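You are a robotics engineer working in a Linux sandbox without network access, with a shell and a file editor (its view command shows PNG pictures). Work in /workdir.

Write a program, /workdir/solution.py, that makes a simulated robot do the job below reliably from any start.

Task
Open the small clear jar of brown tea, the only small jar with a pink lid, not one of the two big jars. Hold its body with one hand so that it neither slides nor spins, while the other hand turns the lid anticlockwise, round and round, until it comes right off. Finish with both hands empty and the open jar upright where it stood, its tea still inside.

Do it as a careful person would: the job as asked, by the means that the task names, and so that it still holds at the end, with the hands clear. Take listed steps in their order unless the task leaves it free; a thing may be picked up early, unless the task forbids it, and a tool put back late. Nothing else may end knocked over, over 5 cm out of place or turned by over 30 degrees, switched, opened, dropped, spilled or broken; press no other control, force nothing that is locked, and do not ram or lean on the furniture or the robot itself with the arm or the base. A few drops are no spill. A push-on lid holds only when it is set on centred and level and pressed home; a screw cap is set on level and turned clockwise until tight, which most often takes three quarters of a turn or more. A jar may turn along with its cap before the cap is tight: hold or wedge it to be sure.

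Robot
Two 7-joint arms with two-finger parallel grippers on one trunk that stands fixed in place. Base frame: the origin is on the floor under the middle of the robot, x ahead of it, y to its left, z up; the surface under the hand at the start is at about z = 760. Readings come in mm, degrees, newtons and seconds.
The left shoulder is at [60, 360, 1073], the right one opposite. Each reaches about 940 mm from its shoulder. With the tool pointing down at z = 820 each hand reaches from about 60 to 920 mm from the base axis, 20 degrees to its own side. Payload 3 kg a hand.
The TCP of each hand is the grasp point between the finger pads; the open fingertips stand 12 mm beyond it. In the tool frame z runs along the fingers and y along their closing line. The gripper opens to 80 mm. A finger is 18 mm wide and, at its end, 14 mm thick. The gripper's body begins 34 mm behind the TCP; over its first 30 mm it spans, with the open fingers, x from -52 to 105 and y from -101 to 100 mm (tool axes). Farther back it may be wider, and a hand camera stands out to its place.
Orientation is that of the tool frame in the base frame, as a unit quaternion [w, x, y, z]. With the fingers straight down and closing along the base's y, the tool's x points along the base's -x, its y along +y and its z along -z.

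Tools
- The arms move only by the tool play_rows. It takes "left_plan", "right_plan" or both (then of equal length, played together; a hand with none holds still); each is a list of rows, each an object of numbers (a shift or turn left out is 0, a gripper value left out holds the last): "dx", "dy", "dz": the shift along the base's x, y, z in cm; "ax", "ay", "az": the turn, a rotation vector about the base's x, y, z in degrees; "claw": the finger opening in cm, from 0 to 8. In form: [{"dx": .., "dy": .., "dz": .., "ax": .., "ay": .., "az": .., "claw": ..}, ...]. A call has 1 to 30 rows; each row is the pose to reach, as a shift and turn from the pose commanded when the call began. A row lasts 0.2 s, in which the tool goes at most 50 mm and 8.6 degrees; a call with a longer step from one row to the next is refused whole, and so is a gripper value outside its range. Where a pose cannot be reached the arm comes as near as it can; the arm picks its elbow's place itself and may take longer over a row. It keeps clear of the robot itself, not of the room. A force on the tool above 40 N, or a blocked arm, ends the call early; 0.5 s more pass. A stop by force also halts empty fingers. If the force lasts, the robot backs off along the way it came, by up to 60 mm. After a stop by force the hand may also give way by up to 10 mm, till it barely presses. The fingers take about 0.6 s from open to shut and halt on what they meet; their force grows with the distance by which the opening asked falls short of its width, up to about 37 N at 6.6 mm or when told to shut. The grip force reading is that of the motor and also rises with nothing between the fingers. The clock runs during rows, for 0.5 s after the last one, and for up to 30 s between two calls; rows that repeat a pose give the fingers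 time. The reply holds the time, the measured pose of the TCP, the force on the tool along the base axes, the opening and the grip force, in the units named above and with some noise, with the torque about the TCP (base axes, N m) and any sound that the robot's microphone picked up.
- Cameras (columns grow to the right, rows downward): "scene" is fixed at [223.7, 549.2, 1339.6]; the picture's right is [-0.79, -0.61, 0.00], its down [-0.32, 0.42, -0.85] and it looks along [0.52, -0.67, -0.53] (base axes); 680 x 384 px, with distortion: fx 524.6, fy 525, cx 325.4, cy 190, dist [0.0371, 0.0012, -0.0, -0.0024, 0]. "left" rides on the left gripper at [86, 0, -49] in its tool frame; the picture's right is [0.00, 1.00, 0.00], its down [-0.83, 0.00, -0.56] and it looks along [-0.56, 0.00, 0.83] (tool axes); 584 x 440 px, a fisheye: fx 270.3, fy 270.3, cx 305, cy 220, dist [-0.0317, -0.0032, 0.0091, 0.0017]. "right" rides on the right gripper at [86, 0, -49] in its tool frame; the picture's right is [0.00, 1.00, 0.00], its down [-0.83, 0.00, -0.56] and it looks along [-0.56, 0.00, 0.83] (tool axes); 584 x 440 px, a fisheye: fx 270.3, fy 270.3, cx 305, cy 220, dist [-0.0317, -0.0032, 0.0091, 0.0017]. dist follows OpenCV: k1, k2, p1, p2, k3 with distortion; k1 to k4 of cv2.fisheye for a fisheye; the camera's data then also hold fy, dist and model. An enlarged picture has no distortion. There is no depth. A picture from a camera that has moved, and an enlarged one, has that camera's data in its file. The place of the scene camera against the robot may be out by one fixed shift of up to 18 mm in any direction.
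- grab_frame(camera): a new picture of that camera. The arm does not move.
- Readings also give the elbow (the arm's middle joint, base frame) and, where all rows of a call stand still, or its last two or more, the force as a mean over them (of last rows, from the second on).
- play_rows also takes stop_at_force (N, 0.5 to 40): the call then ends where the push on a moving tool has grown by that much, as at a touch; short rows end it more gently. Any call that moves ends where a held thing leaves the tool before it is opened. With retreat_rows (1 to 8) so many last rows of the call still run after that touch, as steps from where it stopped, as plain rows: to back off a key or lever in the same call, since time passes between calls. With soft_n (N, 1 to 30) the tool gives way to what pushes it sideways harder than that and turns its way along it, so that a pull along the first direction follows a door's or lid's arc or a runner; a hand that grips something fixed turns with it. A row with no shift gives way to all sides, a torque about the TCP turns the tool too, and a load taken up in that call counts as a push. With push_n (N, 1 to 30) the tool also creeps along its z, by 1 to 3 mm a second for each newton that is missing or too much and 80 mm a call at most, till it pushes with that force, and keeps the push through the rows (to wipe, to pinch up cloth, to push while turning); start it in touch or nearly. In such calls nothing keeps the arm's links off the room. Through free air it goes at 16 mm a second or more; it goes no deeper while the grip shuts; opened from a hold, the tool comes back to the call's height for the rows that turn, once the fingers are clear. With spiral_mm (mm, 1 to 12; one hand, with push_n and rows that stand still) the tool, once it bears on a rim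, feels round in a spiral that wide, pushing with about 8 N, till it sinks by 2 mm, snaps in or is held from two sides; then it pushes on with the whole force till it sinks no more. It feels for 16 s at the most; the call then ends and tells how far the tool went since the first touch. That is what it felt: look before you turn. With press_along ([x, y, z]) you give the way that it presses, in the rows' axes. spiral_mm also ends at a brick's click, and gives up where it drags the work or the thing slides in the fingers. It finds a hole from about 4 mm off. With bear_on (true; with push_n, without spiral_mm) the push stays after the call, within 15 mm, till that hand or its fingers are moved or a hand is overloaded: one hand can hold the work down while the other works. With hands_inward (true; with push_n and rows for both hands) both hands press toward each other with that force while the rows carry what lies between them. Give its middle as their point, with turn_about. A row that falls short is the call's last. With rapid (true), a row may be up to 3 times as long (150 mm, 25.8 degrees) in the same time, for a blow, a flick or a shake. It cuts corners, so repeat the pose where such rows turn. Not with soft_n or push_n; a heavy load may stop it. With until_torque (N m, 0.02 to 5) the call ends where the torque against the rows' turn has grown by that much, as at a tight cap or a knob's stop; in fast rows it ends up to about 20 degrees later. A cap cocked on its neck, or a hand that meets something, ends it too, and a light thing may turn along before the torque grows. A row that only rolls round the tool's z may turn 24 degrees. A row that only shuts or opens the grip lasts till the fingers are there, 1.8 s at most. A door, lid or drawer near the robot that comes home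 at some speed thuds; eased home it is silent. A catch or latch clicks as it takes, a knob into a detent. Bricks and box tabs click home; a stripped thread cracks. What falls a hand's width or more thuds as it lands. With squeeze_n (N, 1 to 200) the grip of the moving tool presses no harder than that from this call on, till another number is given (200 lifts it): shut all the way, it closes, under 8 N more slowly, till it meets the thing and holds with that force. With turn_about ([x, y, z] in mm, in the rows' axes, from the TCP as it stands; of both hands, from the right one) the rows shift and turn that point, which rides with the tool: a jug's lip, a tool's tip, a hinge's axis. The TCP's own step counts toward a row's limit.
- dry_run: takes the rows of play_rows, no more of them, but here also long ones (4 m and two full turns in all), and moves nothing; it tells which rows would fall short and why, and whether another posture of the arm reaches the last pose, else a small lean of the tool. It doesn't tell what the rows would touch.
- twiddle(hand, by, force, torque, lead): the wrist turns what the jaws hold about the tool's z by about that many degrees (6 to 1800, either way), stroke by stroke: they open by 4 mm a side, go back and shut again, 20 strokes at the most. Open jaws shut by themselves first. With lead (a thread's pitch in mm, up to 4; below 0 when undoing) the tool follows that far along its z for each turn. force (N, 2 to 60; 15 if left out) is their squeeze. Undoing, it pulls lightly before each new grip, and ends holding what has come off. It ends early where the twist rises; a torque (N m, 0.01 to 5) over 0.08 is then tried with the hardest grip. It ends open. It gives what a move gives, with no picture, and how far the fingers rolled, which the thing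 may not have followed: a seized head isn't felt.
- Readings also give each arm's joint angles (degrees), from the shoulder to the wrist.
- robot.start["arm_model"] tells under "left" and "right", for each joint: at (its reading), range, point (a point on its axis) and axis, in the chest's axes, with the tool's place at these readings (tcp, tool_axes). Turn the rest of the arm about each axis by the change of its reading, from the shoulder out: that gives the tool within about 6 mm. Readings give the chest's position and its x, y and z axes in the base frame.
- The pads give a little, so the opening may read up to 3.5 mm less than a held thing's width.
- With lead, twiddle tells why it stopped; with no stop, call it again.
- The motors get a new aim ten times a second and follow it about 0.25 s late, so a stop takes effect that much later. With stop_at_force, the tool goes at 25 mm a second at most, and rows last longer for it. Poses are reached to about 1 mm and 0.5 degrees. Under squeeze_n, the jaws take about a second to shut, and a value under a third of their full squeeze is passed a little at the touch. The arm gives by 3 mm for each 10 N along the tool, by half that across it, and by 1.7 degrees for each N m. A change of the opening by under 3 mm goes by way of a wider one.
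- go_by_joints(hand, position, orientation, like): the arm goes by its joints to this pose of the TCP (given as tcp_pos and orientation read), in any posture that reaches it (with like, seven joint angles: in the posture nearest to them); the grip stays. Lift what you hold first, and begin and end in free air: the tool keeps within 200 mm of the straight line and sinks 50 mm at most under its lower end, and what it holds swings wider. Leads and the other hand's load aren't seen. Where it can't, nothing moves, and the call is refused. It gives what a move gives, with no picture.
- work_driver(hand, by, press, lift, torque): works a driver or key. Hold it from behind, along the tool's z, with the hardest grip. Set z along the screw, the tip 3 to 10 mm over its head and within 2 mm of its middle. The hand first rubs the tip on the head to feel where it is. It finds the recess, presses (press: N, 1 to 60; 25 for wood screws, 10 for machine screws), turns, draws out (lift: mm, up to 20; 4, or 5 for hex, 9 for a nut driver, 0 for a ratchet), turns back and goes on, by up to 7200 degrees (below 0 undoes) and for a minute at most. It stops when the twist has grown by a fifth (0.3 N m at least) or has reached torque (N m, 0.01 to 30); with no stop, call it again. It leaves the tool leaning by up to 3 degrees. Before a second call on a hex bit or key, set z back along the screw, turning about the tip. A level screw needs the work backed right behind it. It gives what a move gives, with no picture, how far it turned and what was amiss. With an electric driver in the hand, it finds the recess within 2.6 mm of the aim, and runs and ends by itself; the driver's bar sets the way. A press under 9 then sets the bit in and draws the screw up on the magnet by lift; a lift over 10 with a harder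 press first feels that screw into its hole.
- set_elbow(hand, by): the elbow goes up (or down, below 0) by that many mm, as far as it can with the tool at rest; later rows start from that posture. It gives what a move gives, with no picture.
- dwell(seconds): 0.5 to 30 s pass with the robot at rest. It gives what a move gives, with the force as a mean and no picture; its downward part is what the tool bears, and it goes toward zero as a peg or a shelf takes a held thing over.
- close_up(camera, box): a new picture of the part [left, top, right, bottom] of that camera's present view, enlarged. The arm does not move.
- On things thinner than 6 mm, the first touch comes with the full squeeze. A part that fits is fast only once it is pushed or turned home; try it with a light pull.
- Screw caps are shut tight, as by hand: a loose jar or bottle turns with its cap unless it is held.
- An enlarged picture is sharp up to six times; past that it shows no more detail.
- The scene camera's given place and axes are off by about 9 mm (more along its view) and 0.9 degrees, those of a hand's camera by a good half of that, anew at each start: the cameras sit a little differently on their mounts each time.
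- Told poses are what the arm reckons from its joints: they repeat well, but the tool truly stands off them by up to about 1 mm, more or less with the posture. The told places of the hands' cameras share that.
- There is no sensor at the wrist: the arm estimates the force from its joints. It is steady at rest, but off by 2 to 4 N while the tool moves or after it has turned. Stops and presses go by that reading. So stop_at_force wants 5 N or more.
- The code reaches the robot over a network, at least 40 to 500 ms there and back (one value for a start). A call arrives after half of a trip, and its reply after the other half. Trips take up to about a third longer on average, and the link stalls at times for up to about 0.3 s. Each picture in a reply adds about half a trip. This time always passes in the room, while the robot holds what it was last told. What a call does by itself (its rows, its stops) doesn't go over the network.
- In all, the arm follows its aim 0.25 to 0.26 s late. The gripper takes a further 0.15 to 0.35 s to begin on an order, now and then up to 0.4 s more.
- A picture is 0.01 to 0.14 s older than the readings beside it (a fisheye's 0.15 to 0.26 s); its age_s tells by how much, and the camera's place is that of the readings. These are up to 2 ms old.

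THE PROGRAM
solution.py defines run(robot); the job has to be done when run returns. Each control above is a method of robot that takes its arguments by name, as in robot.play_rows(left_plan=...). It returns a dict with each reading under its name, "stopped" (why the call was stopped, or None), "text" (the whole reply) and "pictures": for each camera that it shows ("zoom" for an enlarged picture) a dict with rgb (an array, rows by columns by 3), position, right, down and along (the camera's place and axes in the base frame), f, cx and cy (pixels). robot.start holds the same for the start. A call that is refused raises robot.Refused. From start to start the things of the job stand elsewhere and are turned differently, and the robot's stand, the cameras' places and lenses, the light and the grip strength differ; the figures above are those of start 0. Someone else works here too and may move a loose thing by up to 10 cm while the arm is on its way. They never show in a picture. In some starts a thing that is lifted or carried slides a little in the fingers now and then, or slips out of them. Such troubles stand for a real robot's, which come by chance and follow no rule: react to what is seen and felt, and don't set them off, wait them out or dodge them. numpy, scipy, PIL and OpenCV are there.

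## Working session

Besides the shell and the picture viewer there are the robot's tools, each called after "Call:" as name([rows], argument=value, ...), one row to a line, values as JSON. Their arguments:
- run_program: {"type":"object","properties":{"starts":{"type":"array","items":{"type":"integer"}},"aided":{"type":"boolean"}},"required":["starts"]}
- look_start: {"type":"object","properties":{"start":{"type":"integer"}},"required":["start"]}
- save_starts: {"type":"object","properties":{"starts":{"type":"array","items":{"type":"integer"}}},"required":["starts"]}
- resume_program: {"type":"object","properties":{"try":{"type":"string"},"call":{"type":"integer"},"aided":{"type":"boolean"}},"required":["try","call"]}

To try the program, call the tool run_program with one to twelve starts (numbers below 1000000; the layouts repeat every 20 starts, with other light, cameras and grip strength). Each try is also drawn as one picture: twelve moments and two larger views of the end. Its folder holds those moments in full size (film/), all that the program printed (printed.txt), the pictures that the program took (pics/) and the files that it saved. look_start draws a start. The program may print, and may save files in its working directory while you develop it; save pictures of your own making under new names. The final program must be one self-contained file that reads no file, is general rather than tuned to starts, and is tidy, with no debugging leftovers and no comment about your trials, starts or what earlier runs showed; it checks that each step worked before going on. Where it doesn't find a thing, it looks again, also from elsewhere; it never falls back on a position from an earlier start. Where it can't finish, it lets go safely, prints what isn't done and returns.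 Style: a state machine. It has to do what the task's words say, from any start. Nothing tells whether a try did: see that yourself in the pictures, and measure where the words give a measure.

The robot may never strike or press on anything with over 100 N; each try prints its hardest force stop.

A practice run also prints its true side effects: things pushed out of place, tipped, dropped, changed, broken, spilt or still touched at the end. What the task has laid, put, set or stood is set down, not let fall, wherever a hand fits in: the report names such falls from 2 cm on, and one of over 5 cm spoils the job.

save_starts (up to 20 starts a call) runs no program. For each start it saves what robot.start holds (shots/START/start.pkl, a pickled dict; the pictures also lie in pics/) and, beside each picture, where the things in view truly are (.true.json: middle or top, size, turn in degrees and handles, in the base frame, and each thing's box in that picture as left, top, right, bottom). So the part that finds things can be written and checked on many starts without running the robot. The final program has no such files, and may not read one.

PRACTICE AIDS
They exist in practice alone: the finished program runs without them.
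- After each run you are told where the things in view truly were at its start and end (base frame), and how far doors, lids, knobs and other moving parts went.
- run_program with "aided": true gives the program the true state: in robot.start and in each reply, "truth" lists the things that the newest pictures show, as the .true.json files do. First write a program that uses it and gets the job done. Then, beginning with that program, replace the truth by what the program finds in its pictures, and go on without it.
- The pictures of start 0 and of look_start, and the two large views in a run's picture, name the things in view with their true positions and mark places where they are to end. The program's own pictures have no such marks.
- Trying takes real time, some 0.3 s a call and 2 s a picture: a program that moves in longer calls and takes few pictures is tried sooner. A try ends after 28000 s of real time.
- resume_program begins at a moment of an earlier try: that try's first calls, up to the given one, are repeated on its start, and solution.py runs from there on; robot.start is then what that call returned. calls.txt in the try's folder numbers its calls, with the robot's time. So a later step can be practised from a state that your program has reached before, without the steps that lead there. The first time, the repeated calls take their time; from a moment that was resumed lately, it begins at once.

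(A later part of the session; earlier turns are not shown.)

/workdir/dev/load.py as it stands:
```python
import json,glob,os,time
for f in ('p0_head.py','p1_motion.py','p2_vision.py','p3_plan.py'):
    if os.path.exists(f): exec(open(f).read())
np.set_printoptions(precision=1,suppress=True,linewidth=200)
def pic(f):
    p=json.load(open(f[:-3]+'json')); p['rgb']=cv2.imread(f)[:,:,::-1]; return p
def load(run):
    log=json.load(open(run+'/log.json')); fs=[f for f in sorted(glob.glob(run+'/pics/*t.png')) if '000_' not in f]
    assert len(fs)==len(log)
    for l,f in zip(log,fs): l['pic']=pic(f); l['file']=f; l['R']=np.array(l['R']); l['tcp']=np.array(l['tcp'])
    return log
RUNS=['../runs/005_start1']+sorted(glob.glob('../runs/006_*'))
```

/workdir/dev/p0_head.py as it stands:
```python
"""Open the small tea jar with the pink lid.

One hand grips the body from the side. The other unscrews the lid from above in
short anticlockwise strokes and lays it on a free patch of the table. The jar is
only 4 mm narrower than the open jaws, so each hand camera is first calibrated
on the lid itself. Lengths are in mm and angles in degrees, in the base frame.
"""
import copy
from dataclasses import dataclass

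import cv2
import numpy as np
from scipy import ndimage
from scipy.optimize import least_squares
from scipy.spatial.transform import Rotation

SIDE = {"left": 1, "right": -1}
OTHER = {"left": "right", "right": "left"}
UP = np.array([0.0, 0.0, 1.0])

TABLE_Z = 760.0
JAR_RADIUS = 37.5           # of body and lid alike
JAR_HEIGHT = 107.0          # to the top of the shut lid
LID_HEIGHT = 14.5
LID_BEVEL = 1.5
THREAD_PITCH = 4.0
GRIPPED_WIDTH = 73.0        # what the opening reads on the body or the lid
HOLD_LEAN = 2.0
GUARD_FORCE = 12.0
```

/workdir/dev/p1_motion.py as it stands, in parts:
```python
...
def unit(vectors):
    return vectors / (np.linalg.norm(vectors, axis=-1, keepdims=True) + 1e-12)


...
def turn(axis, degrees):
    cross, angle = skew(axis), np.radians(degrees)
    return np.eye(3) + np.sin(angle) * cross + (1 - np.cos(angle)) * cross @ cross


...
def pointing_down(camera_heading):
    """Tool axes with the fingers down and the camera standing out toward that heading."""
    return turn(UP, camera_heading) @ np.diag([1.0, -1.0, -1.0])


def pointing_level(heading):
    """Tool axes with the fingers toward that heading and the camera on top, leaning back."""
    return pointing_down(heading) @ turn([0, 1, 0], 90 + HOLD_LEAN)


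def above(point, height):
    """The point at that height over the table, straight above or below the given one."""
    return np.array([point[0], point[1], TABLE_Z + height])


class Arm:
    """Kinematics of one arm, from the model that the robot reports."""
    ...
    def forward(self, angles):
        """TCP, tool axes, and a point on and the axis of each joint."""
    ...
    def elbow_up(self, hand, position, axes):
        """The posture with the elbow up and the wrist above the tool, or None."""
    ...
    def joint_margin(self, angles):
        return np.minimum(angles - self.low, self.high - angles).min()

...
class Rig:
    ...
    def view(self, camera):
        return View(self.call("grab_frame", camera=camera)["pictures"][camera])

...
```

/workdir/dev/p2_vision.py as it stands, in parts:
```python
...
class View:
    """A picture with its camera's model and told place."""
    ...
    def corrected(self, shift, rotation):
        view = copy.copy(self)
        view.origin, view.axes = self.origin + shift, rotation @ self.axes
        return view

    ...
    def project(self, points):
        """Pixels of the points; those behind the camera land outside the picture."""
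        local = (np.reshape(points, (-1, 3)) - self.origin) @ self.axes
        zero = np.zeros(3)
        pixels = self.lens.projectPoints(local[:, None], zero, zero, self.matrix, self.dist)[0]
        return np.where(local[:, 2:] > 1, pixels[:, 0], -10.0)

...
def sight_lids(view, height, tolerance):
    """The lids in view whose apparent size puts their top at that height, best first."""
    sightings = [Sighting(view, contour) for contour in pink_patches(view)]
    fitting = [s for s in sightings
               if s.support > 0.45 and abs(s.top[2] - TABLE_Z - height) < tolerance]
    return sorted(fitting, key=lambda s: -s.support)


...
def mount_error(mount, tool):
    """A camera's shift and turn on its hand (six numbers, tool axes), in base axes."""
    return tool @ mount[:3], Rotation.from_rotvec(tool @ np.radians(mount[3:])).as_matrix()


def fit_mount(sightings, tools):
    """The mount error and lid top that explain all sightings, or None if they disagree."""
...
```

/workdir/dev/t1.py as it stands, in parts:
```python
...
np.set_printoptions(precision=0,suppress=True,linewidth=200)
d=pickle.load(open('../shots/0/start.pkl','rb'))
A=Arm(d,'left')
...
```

View /tmp/m.png

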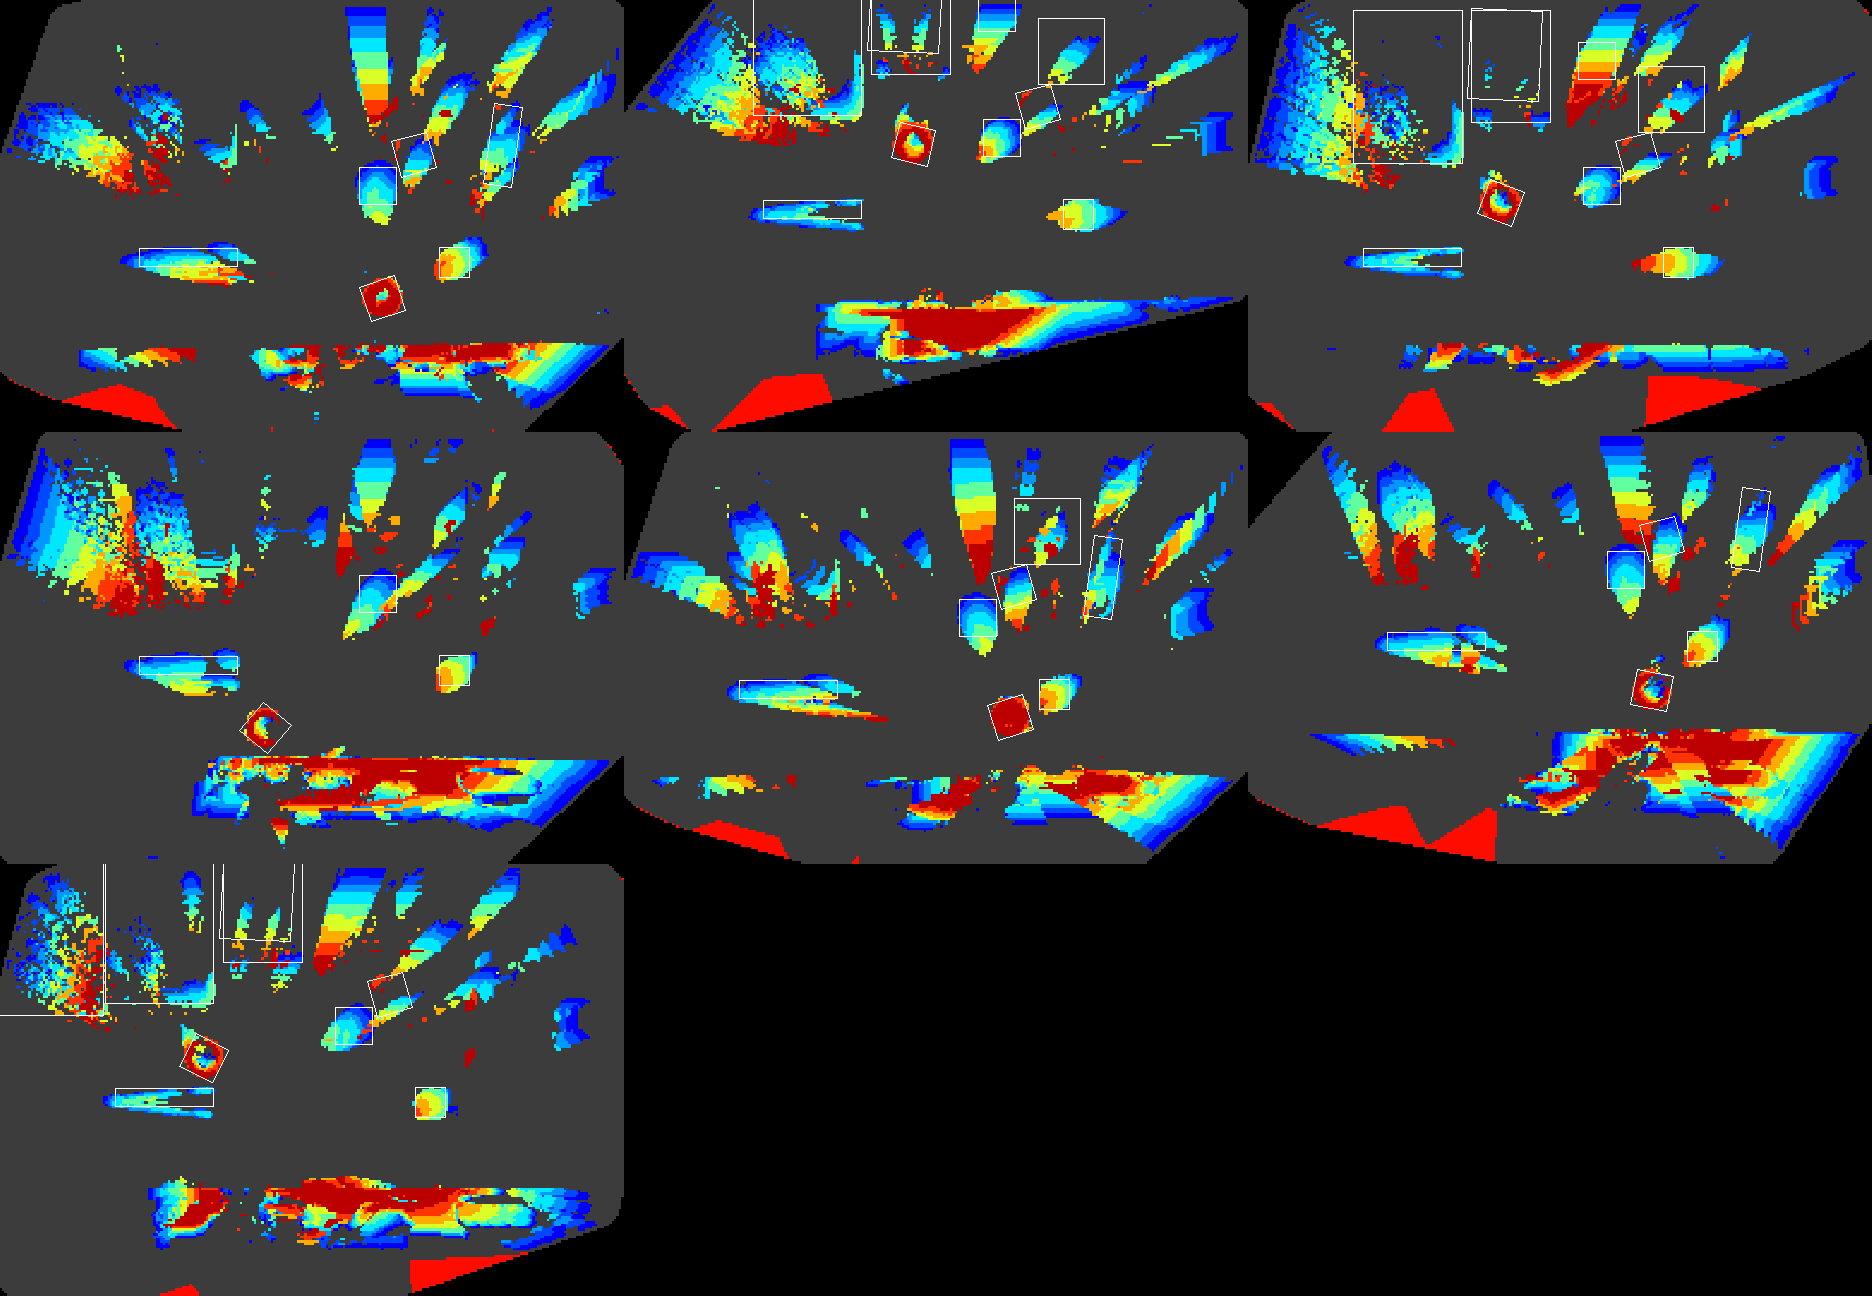

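```bash
cd /workdir/dev; cat > p3_plan.py <<'E'


# ------------------------------------------------------------------ seeing what is in the way

class TableMap:
    """Where the table begins and how high things stand on it, carved from hand views.

    Things differ from the dark table by being coloured or pale. Glare is pale too,
    but lies elsewhere in each view.
    """

    CELL = 5.0
    CORNER = np.array([150.0, -650.0])
    SHAPE = (180, 260)
    LEVELS = (5, 15, 25, 35, 50, 65, 80, 95, 110)

    def __init__(self, shots, jar):
        """shots: for each picture, its corrected view and its hand's position and axes."""
        self.xy = self.CORNER + self.CELL * np.stack(np.indices(self.SHAPE), axis=-1)
        self.origins = [view.origin for view, _, _ in shots]
        self.visible, coloured, pale = map(np.array, zip(*(self.lay_flat(*s) for s in shots)))
        self.inland = self.beyond_edge(coloured.sum(0) / np.maximum(self.visible.sum(0), 1))
        table = self.inland > 0
        self.visible &= self.inland > 2 * self.CELL

        unseen = (self.visible.sum(0) < 2) & (self.inland > 2 * self.CELL)
        self.height = np.where(unseen, float(self.LEVELS[-1]), 0.0)
        footprint = self.filled(coloured, 5, 0.7) | self.filled(coloured, 20, 0.7)
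        for level in self.LEVELS:
            filled = footprint & self.filled(coloured, level, 0.7) | self.filled(pale, level, 0.65)
            self.height[filled & table & ~unseen] = level + 10
        self.height[np.linalg.norm(self.xy - jar[:2], axis=2) < JAR_RADIUS + 30] = 0
        self.room_under = {}

    def lay_flat(self, view, position, axes):
        """Which cells of the table plane a view sees, and sees coloured or pale."""
        points = np.dstack([self.xy, np.full(self.SHAPE, TABLE_Z)])
        pixels = view.project(points).reshape(*self.SHAPE, 2)
        rays = unit(points - view.origin)
        visible = np.all((pixels > 2) & (pixels < np.array(view.rgb.shape[1::-1]) - 3), axis=2)
        visible &= (rays @ view.axes[:, 2] > 0.5) & (rays[..., 2] < -0.35)
        eye, rays = (view.origin - position) @ axes, rays @ axes
        at_fingers = eye + rays * eye[0] / np.maximum(-rays[..., :1], 1e-3)
        across, along = np.abs(at_fingers[..., 1]), at_fingers[..., 2]
        visible &= (along > -22) & ~((along < 26) & (across > 28) & (across < 80))

        colours = view.colours(pixels)
        colours /= np.median(colours[visible], axis=0) + 1
        bright, dim = colours.max(axis=2), colours.min(axis=2)
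        coloured = (bright - dim > 0.35 * bright + 0.1) & (colours[..., 2] < 0.85 * bright)
        surround = cv2.medianBlur(np.clip(40 * dim, 0, 255).astype(np.uint8), 31) / 40
        pale = dim > 1.4 * surround + 0.3
        return (visible, *(ndimage.binary_dilation(m & visible) & visible for m in (coloured, pale)))

    def beyond_edge(self, coloured_share):
        """Each cell's distance from the near edge, the line where the coloured floor ends."""
        seen, best = self.visible.any(axis=0), None
        for angle in np.radians(np.arange(-20, 20.1, 1)):
            depth = self.xy @ [np.cos(angle), np.sin(angle)]
            bins = np.arange(self.CORNER[0], 600, self.CELL)
            amount = np.histogram(depth[seen], bins, weights=coloured_share[seen])[0]
            fall = np.convolve(amount, [-1] * 5 + [1] * 5, "valid")
            if best is None or fall.max() > best[0]:
                best = fall.max(), depth - bins[np.argmax(fall) + 5]
        return best[1]

    def filled(self, marks, level, share):
        """The cells at that height which are marked in that share of the views."""
        seen, marked = np.zeros(self.SHAPE), np.zeros(self.SHAPE)
        for origin, visible, mark in zip(self.origins, self.visible, marks):
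            stretch = (origin[2] - TABLE_Z) / (origin[2] - TABLE_Z - level)
            ground = origin[:2] + (self.xy - origin[:2]) * stretch
            seen += self.lookup(visible, ground)
            marked += self.lookup(mark & visible, ground)
        return (seen >= 2) & (marked >= share * seen)

    def lookup(self, grid, points, mode="constant"):
        index = np.moveaxis((points[..., :2] - self.CORNER) / self.CELL, -1, 0)
        return ndimage.map_coordinates(grid, index, order=0, mode=mode)

    def clearance(self, centres, heading, parts):
        """For each centre, how far the parts round it stay from things that reach up to them."""
        least = np.full(len(centres), np.inf)
        for back, front, half_width, underside in parts:
            if underside not in self.room_under:
                lower = self.height < underside - 5
                self.room_under[underside] = ndimage.distance_transform_edt(lower) * self.CELL
            patch = np.mgrid[back:front:13j, -half_width:half_width:13j].reshape(2, -1).T
            points = centres[:, None, :2] + patch @ turn(UP, heading)[:2, :2].T
            room = self.lookup(self.room_under[underside], points, "nearest")
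            least = np.minimum(least, room.min(axis=1))
        return least


# ------------------------------------------------------------------ planning

# Outlines as (back, front, half width, height of the underside over the table).
# The holding hand, from the jar's middle, with its way in: body, box under it, wrist, links.
HOLDER_PARTS = ((-190, -41, 101, 38), (-150, -52, 18, 17), (-355, -133, 45, 17),
                (-330, -160, 110, 60))
# The hand that lays the lid down, from the lid's middle: lid and fingers, body, camera.
LAYER_PARTS = ((-40, 40, 66, 6), (-52, 32, 101, 45), (32, 105, 14, 52))


@dataclass
class Plan:
    holder: str
    heading: float          # of the holder's fingers, and of the turner's camera mid-stroke
    lid_spot: np.ndarray

    @property
    def turner(self):
        return OTHER[self.holder]

    @property
    def ahead(self):
        return turn(UP, self.heading)[:, 0]


def shortfall(value, least, ample):
    """A cost: 0 at an ample value, 1 at the least that will do, infinite below that."""
    return np.where(value < least, np.inf, np.clip((ample - value) / (ample - least), 0, 1) ** 2)


def gap_between(skeleton, other):
    return np.linalg.norm(skeleton[:, None] - other, axis=2).min()


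def posture_cost(arms, jar, holder, heading):
    """How cramped the two arms are at the jar, and the holding arm's skeleton there."""
    turner, ahead = OTHER[holder], turn(UP, heading)[:, 0]
    poses = [(holder, above(jar - back * ahead, height), pointing_level(heading))
             for back, height in ((HOLD_BACK, HOLD_HEIGHT), (STAND_OFF, SWING_HEIGHT))]
    poses += [(turner, above(jar, height), pointing_down(heading + roll))
              for roll, height in ((-HALF_STROKE, HOVER_HEIGHT), (HALF_STROKE, JAR_HEIGHT))]
    margins, skeletons = [], []
    for hand, position, axes in poses:
        angles = arms[hand].elbow_up(hand, position, axes)
        if angles is None:
            return np.inf, None
        if not skeletons:
            wrist_rise = arms[hand].forward(angles)[2][4, 2] - position[2]
        margins.append(arms[hand].joint_margin(angles))
        skeletons.append(arms[hand].skeleton(angles))
    cost = (shortfall(min(margins), 10, 35) + shortfall(wrist_rise, 55, 75)
            + shortfall(gap_between(skeletons[0], skeletons[-1]), 170, 240))
    return cost, skeletons[0]


def choose_lid_spot(arms, table, jar, holder, heading, holder_skeleton):
    """The cost and place of the best bare patch near the jar, clear of the holding hand."""
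    offsets = np.mgrid[-200:301:15, -345:346:15].reshape(2, -1).T
    spots = jar[:2] + offsets @ turn(UP, heading)[:2, :2].T
    room = table.clearance(spots, heading, LAYER_PARTS)
    for back, front, half_width, _ in LAYER_PARTS:
        for other in (*HOLDER_PARTS, (-41, JAR_RADIUS, 66)):
            along = np.maximum(offsets[:, 0] + back - other[1], other[0] - offsets[:, 0] - front)
            across = np.abs(offsets[:, 1]) - half_width - other[2]
            room = np.minimum(room, np.hypot(np.maximum(along, 0), np.maximum(across, 0)))
    turner = OTHER[holder]
    reach = np.linalg.norm(spots - arms[turner].points[0, :2], axis=1)
    costs = (shortfall(room, 15, 50) + shortfall(table.lookup(table.inland, spots), 60, 130)
             + shortfall(800 - reach, 20, 80) + np.linalg.norm(offsets, axis=1) / 600)
    for index in np.argsort(costs)[:25]:
        if not np.isfinite(costs[index]):
            break
        angles = arms[turner].elbow_up(turner, above(spots[index], 0), pointing_down(heading))
        if (angles is not None and arms[turner].joint_margin(angles) > 10
                and gap_between(arms[turner].skeleton(angles), holder_skeleton) > 220):
            return costs[index], above(spots[index], 0)
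    return np.inf, None


def choose_plan(arms, table, jar, ruled_out):
    """Which hand holds the jar, from which side, and where the lid goes; None if no way is free."""
    options = []
    for holder, side in SIDE.items():
        for heading in side * np.arange(-110.0, 51.0, 10.0):
            room = table.clearance(jar[None], heading, HOLDER_PARTS)[0]
            cost = 3 * shortfall(room, 8, 45) + abs(heading) / 200
            cost += sum(hand == holder and abs(old - heading) < 25 for hand, old in ruled_out)
            if np.isfinite(cost):
                options.append((cost, holder, heading))
    best, least = None, np.inf
    for cost, holder, heading in sorted(options):
        if cost >= least:
            break
        cramp, skeleton = posture_cost(arms, jar, holder, heading)
        if cost + cramp < least:
            spot_cost, spot = choose_lid_spot(arms, table, jar, holder, heading, skeleton)
            if cost + cramp + spot_cost < least:
                best, least = Plan(holder, heading, spot), cost + cramp + spot_cost
    return best
E
python3 - <<'E'
s=open('p0_head.py').read()
s=s[:s.index('HOLD_LEAN')]+'''OPEN_WIDTH = 80.0

# Heights of a TCP over the table.
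HOLD_HEIGHT = 70.0
HOVER_HEIGHT = 185.0        # all of a hand is clear of the jar's top
SWING_HEIGHT = 290.0        # the same, however the hand turns
LOOK_HEIGHT = 360.0

HOLD_BACK = 7.5             # the holder's TCP stops short of the jar's axis, to spare its palm
HOLD_LEAN = 2.0             # leans the holder's camera away from the turning hand
STAND_OFF = 65.0            # where the holder comes down, behind the jar's axis
HALF_STROKE = 30.0          # more would bring the turning hand near the holder's camera
GUARD_FORCE = 12.0
'''
open('p0_head.py','w').write(s)
E
cat > t6.py <<'E'
exec(open('load.py').read())
import pickle
st=pickle.load(open('../shots/0/start.pkl','rb')); arms={h:Arm(st,h) for h in SIDE}
def draw(M,jar,plan,truth=()):
    im=cv2.applyColorMap((M.height*2).astype(np.uint8),cv2.COLORMAP_JET); im[M.height==0]=60; im[M.inland<0]=0
    im=cv2.resize(im,None,fx=2.4,fy=2.4,interpolation=0)
    def poly(B,c): cv2.polylines(im,[(((B-M.CORNER)/M.CELL+.5)*2.4)[:,::-1].astype(np.int32)],True,c,1)
    for t in truth:
        poly(np.array([[1,1],[1,-1],[-1,-1],[-1,1]])*np.array(t['size'][:2])/2@turn(UP,t.get('yaw',0))[:2,:2].T+t['centre'][:2],(255,255,255))
    if plan:
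        for c,parts,col in((jar,HOLDER_PARTS,(0,255,0)),(plan.lid_spot,LAYER_PARTS,(255,0,255))):
            for b,f,w,_ in parts: poly(np.array([[b,w],[f,w],[f,-w],[b,-w]])@turn(UP,plan.heading)[:2,:2].T+c[:2],col)
    im=im[::-1,::-1].copy(); cv2.putText(im,str(plan and (plan.holder,int(plan.heading))),(5,420),0,.6,(255,255,255),1); return im
if __name__=='__main__':
  out=[]
  for run in RUNS:
    log=load(run); shots=[]
    for h in SIDE:
        L=[l for l in log if l['hand']==h and l['tag']=='cal']
        m,top=fit_mount([sight_lids(View(l['pic']),107,35)[0] for l in L],[l['R'] for l in L])
        shots+=[(View(l['pic']).corrected(*mount_error(m,l['R'])),l['tcp'],l['R']) for l in log if l['hand']==h and l['tag'] in('cal','survey')]
    t0=time.time(); M=TableMap(shots,top); t1=time.time(); plan=choose_plan(arms,M,top,[]); print(run,t1-t0,time.time()-t1,plan)
    out.append(draw(M,top,plan,{str(t['centre']):t for l in log for t in l['truth'] if 'size' in t and t['size'][2]>5}.values()))
  while len(out)%3: out.append(out[0]*0)
  cv2.imwrite('/tmp/m.png',np.vstack([np.hstack(out[i:i+3]) for i in range(0,len(out),3)]))
  for jar in [(388,-35),(425,-150),(430,150),(550,0),(640,220),(640,-220),(747,44),(747,-44),(500,-280),(790,0),(740,-200)]:
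    print(jar,' '.join('%d:%.1f'%(h,posture_cost(arms,above(jar,0),'left',h)[0]) for h in range(-110,51,10)))
E
python3 t6.py
```

```text
../runs/005_start1 0.5716626644134521 0.011510848999023438 None
../runs/006_start10 0.5484509468078613 0.009566068649291992 None
../runs/006_start12 0.5370388031005859 0.009687185287475586 None
../runs/006_start13 0.5310471057891846 0.2595529556274414 Plan(holder='right', heading=np.float64(-20.0), lid_spot=array([557.8,  15.3, 760. ]))
../runs/006_start18 0.5937600135803223 0.010840654373168945 None
../runs/006_start6 0.582876443862915 1.2587087154388428 Plan(holder='left', heading=np.float64(0.0), lid_spot=array([624.4, -29.7, 760. ]))
../runs/006_start9 0.5364415645599365 0.009581804275512695 None
(388, -35) -110:0.1 -100:0.2 -90:0.5 -80:0.9 -70:inf -60:inf -50:inf -40:inf -30:inf -20:0.8 -10:0.5 0:0.3 10:0.3 20:0.6 30:1.1 40:1.8 50:inf
(425, -150) -110:0.3 -100:0.3 -90:0.3 -80:0.3 -70:0.9 -60:inf -50:inf -40:inf -30:0.3 -20:0.3 -10:0.3 0:0.4 10:0.6 20:inf 30:inf 40:inf 50:inf
(430, 150) -110:0.2 -100:0.1 -90:0.4 -80:0.8 -70:inf -60:inf -50:inf -40:inf -30:inf -20:inf -10:inf 0:inf 10:inf 20:1.6 30:1.3 40:inf 50:inf
(550, 0) -110:0.0 -100:0.0 -90:0.0 -80:0.0 -70:0.0 -60:0.1 -50:inf -40:inf -30:inf -20:0.8 -10:0.1 0:0.1 10:0.1 20:0.1 30:0.2 40:0.4 50:0.7
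(640, 220) -110:inf -100:inf -90:inf -80:inf -70:inf -60:inf -50:inf -40:inf -30:inf -20:inf -10:inf 0:inf 10:inf 20:inf 30:inf 40:inf 50:inf
(640, -220) -110:inf -100:0.9 -90:0.2 -80:0.0 -70:0.1 -60:0.8 -50:inf -40:inf -30:0.8 -20:0.1 -10:0.0 0:0.3 10:1.0 20:inf 30:inf 40:inf 50:inf
(747, 44) -110:inf -100:inf -90:0.6 -80:0.2 -70:0.0 -60:0.0 -50:0.1 -40:0.9 -30:inf -20:inf -10:1.1 0:0.3 10:0.4 20:0.8 30:1.5 40:inf 50:inf
(747, -44) -110:inf -100:inf -90:0.8 -80:0.2 -70:0.0 -60:0.0 -50:0.4 -40:inf -30:inf -20:inf -10:0.3 0:0.0 10:0.1 20:0.6 30:1.5 40:inf 50:inf
(500, -280) -110:0.4 -100:0.2 -90:0.1 -80:0.1 -70:1.0 -60:inf -50:inf -40:0.9 -30:0.1 -20:0.1 -10:0.4 0:1.1 10:inf 20:inf 30:inf 40:inf 50:inf
(790, 0) -110:inf -100:inf -90:inf -80:inf -70:inf -60:inf -50:inf -40:inf -30:inf -20:inf -10:inf 0:inf 10:inf 20:inf 30:inf 40:inf 50:inf
(740, -200) -110:inf -100:inf -90:inf -80:1.2 -70:0.3 -60:0.3 -50:inf -40:inf -30:inf -20:0.3 -10:0.3 0:1.0 10:inf 20:inf 30:inf 40:inf 50:inf
```

View /tmp/m.png

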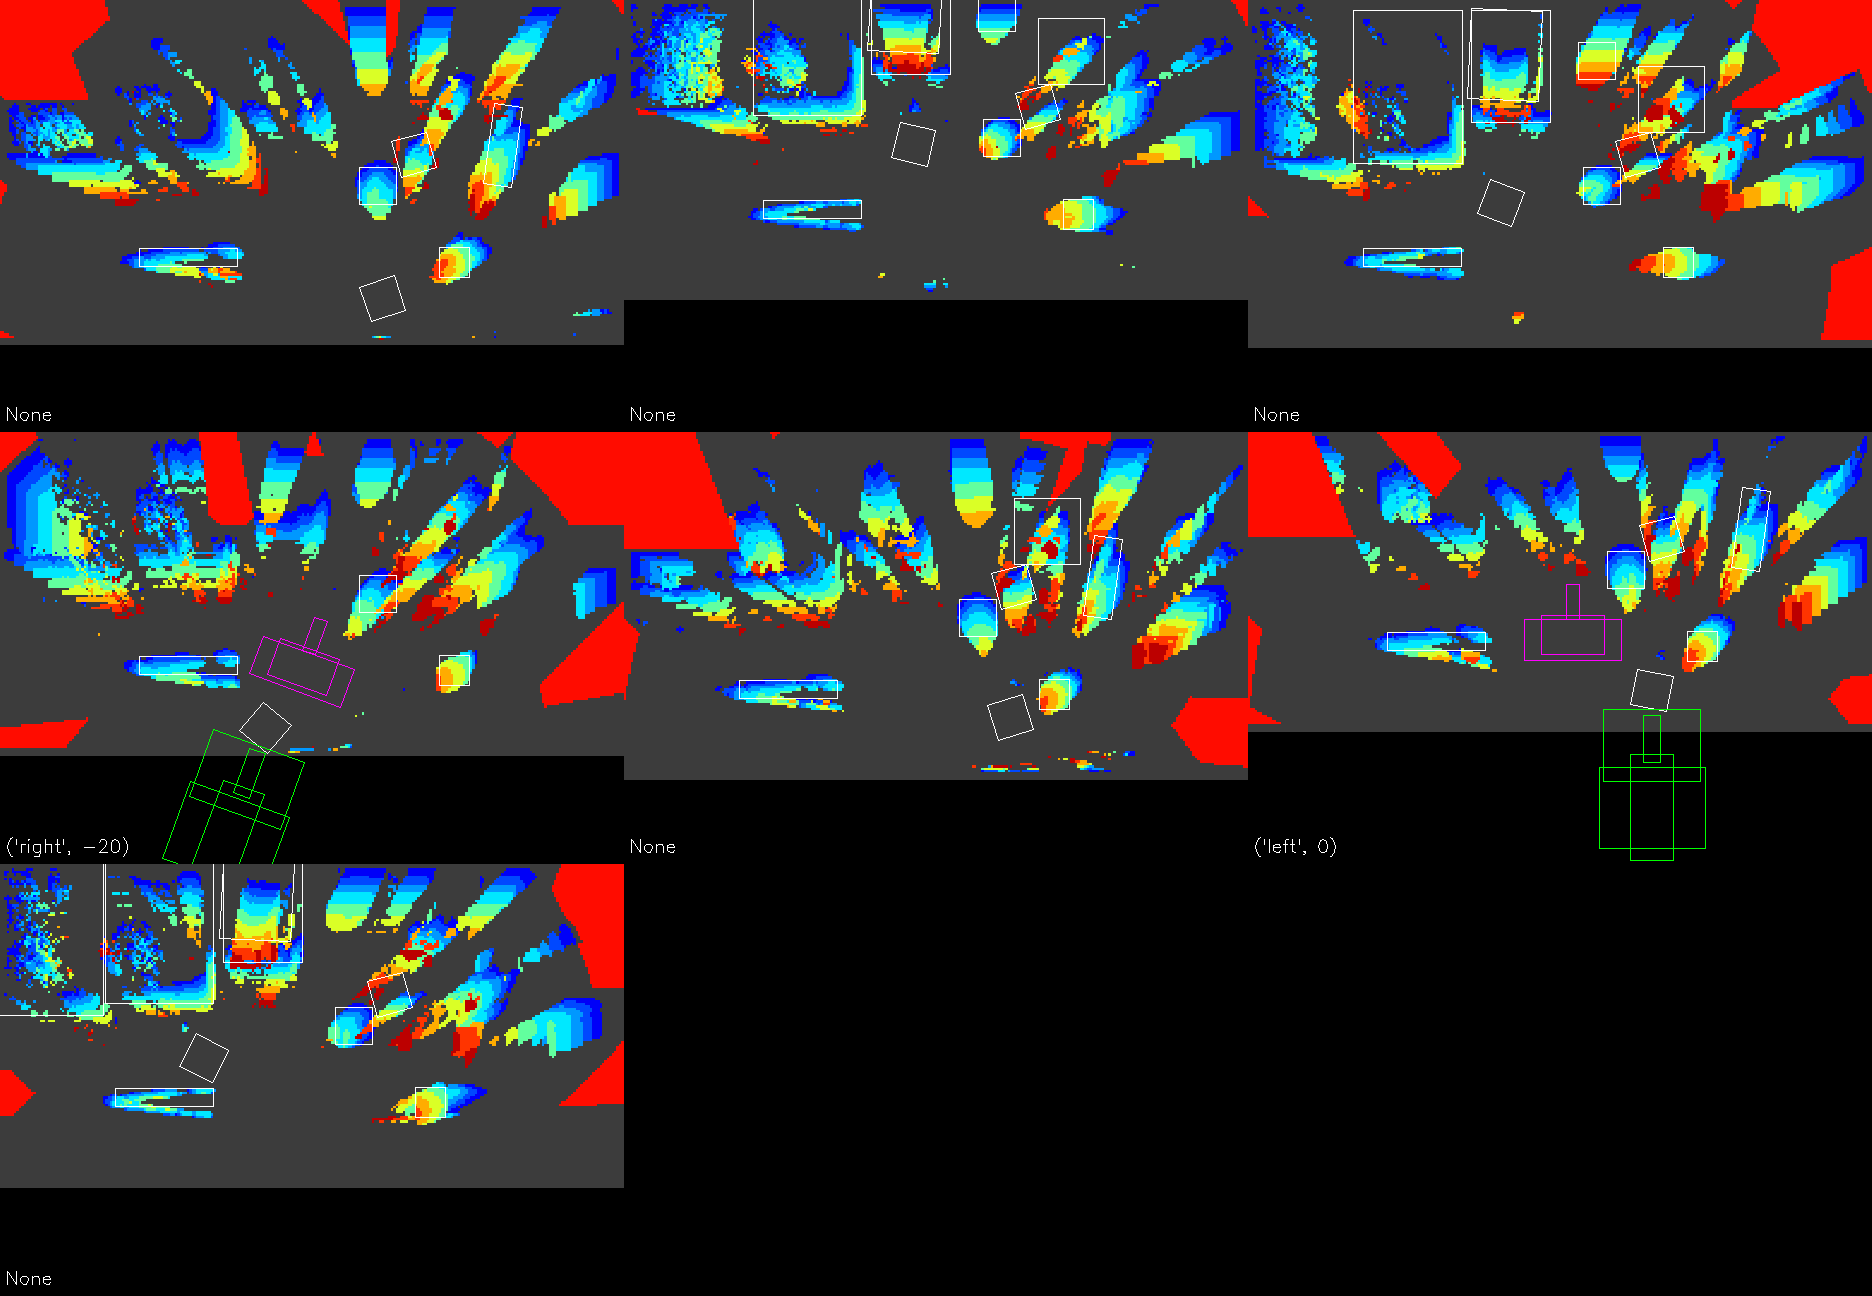

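```bash
cd /workdir/dev; python3 - <<'E'
s=open('p3_plan.py').read()
a=s.index("    LEVELS = "); b=s.index("    def lay_flat")
s=s[:a]+'''    LEVELS = np.arange(0.0, 121.0, CELL)

    def __init__(self, shots, jar):
        """shots: for each picture, its corrected view and its hand's position and axes."""
        self.xy = self.CORNER + self.CELL * np.stack(np.indices(self.SHAPE), axis=-1)
        self.origins = [view.origin for view, _, _ in shots]
        self.visible, coloured, pale = map(np.array, zip(*(self.lay_flat(*s) for s in shots)))
        self.inland = self.beyond_edge(coloured.sum(0) / np.maximum(self.visible.sum(0), 1))
        table = self.inland > 15
        self.visible &= table
        mapped = table & (np.linalg.norm(self.xy - jar[:2], axis=2) > JAR_RADIUS + 20)
        self.height = np.maximum(self.heights(coloured, mapped), self.heights(pale, mapped))
        self.height[mapped & ~self.visible.any(axis=0)] = self.LEVELS[-1]
        # A gap above a thing is surer than one beside it, so it counts threefold.
        air = (self.LEVELS > self.height[..., None]) | (self.height[..., None] == 0)
        self.room = ndimage.distance_transform_edt(air, self.CELL * np.array([1, 1, 3]))
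        self.room -= np.maximum(self.height[..., None] - self.LEVELS, 0)

'''+s[b:]
s=s.replace('''        pale = dim > 1.4 * surround + 0.3
        return (visible, *(ndimage.binary_dilation(m & visible) & visible for m in (coloured, pale)))
''','''        pale = (dim > 1.4 * surround + 0.3) & ~coloured
        return visible, visible & coloured, visible & ndimage.binary_closing(pale, iterations=2)
''')
a=s.index("    def filled("); b=s.index("    def lookup")
s=s[:a]+'''    def heights(self, marks, mapped):
        """Top of the things whose cells most views see marked.

        Views from above leave a false cone over a thing. It is cut off at twice the
        height where the thing is widest.
        """
        solid = np.zeros((*self.SHAPE, len(self.LEVELS)), bool)
        for index, level in enumerate(self.LEVELS):
            seen, marked = np.zeros(self.SHAPE), np.zeros(self.SHAPE)
            for origin, visible, mark in zip(self.origins, self.visible, marks):
                stretch = (origin[2] - TABLE_Z) / (origin[2] - TABLE_Z - level)
                verdict = self.lookup(visible * (1 + mark), origin[:2] + (self.xy - origin[:2]) * stretch)
                seen += verdict > 0
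                marked += verdict > 1
            solid[..., index] = mapped & (marked >= 0.5 * seen + 1)
        height = np.zeros(self.SHAPE)
        labels, _ = ndimage.label(solid, np.ones((3, 3, 3)))
        for label, box in enumerate(ndimage.find_objects(labels), 1):
            thing, levels = labels[box] == label, self.LEVELS[box[2]]
            areas = thing.sum(axis=(0, 1)) * self.CELL ** 2
            if areas.max() > 300:
                widest = np.average(levels, weights=(areas / areas.max()) ** 8)
                tops = (thing * (levels <= 2 * widest) * np.maximum(levels, self.CELL)).max(axis=2)
                height[box[:2]] = np.maximum(height[box[:2]], tops)
        return height

'''+s[b:]
s=s.replace('''            if underside not in self.room_under:
                lower = self.height < underside - 5
                self.room_under[underside] = ndimage.distance_transform_edt(lower) * self.CELL
''','').replace('self.room_under[underside]','self.room[..., round(underside / self.CELL)]')
s=s.replace('how far the parts round it stay from things that reach up to them.','how far the parts round it stay from things; below 0 if they meet.')
s=s.replace('''HOLDER_PARTS = ((-190, -41, 101, 38), (-150, -52, 18, 17), (-355, -133, 45, 17),
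                (-330, -160, 110, 60))''','''HOLDER_PARTS = ((-190, -41, 101, 42), (-150, -52, 18, 18), (-355, -133, 25, 20),
                (-355, -133, 45, 30), (-330, -160, 110, 60))''')
s=s.replace("3 * shortfall(room, 8, 45)","8 * shortfall(room, -15, 45)")
open('p3_plan.py','w').write(s)
E
sed -i 's/HOLD_HEIGHT = 70.0/HOLD_HEIGHT = 73.0/' p0_head.py; sed -i '/for jar in \[(388/,$d' t6.py; python3 t6.py
```

```text
../runs/005_start1 0.9474153518676758 0.8080878257751465 Plan(holder='left', heading=np.float64(0.0), lid_spot=array([571.2,  -0.2, 760. ]))
../runs/006_start10 0.9411787986755371 0.691185712814331 Plan(holder='right', heading=np.float64(-0.0), lid_spot=array([681.7, 313.1, 760. ]))
../runs/006_start12 0.9414095878601074 0.5026876926422119 Plan(holder='right', heading=np.float64(10.0), lid_spot=array([580.7, 341.6, 760. ]))
../runs/006_start13 0.9056766033172607 0.990067720413208 Plan(holder='right', heading=np.float64(10.0), lid_spot=array([590.2,  29.6, 760. ]))
../runs/006_start18 0.8916318416595459 1.0058410167694092 Plan(holder='left', heading=np.float64(-20.0), lid_spot=array([582.2,  34.8, 760. ]))
../runs/006_start6 0.8761241436004639 0.8706862926483154 Plan(holder='left', heading=np.float64(-10.0), lid_spot=array([673.9, -10.5, 760. ]))
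../runs/006_start9 0.9517743587493896 0.17552947998046875 Plan(holder='right', heading=np.float64(70.0), lid_spot=array([579. , 528.2, 760. ]))
```

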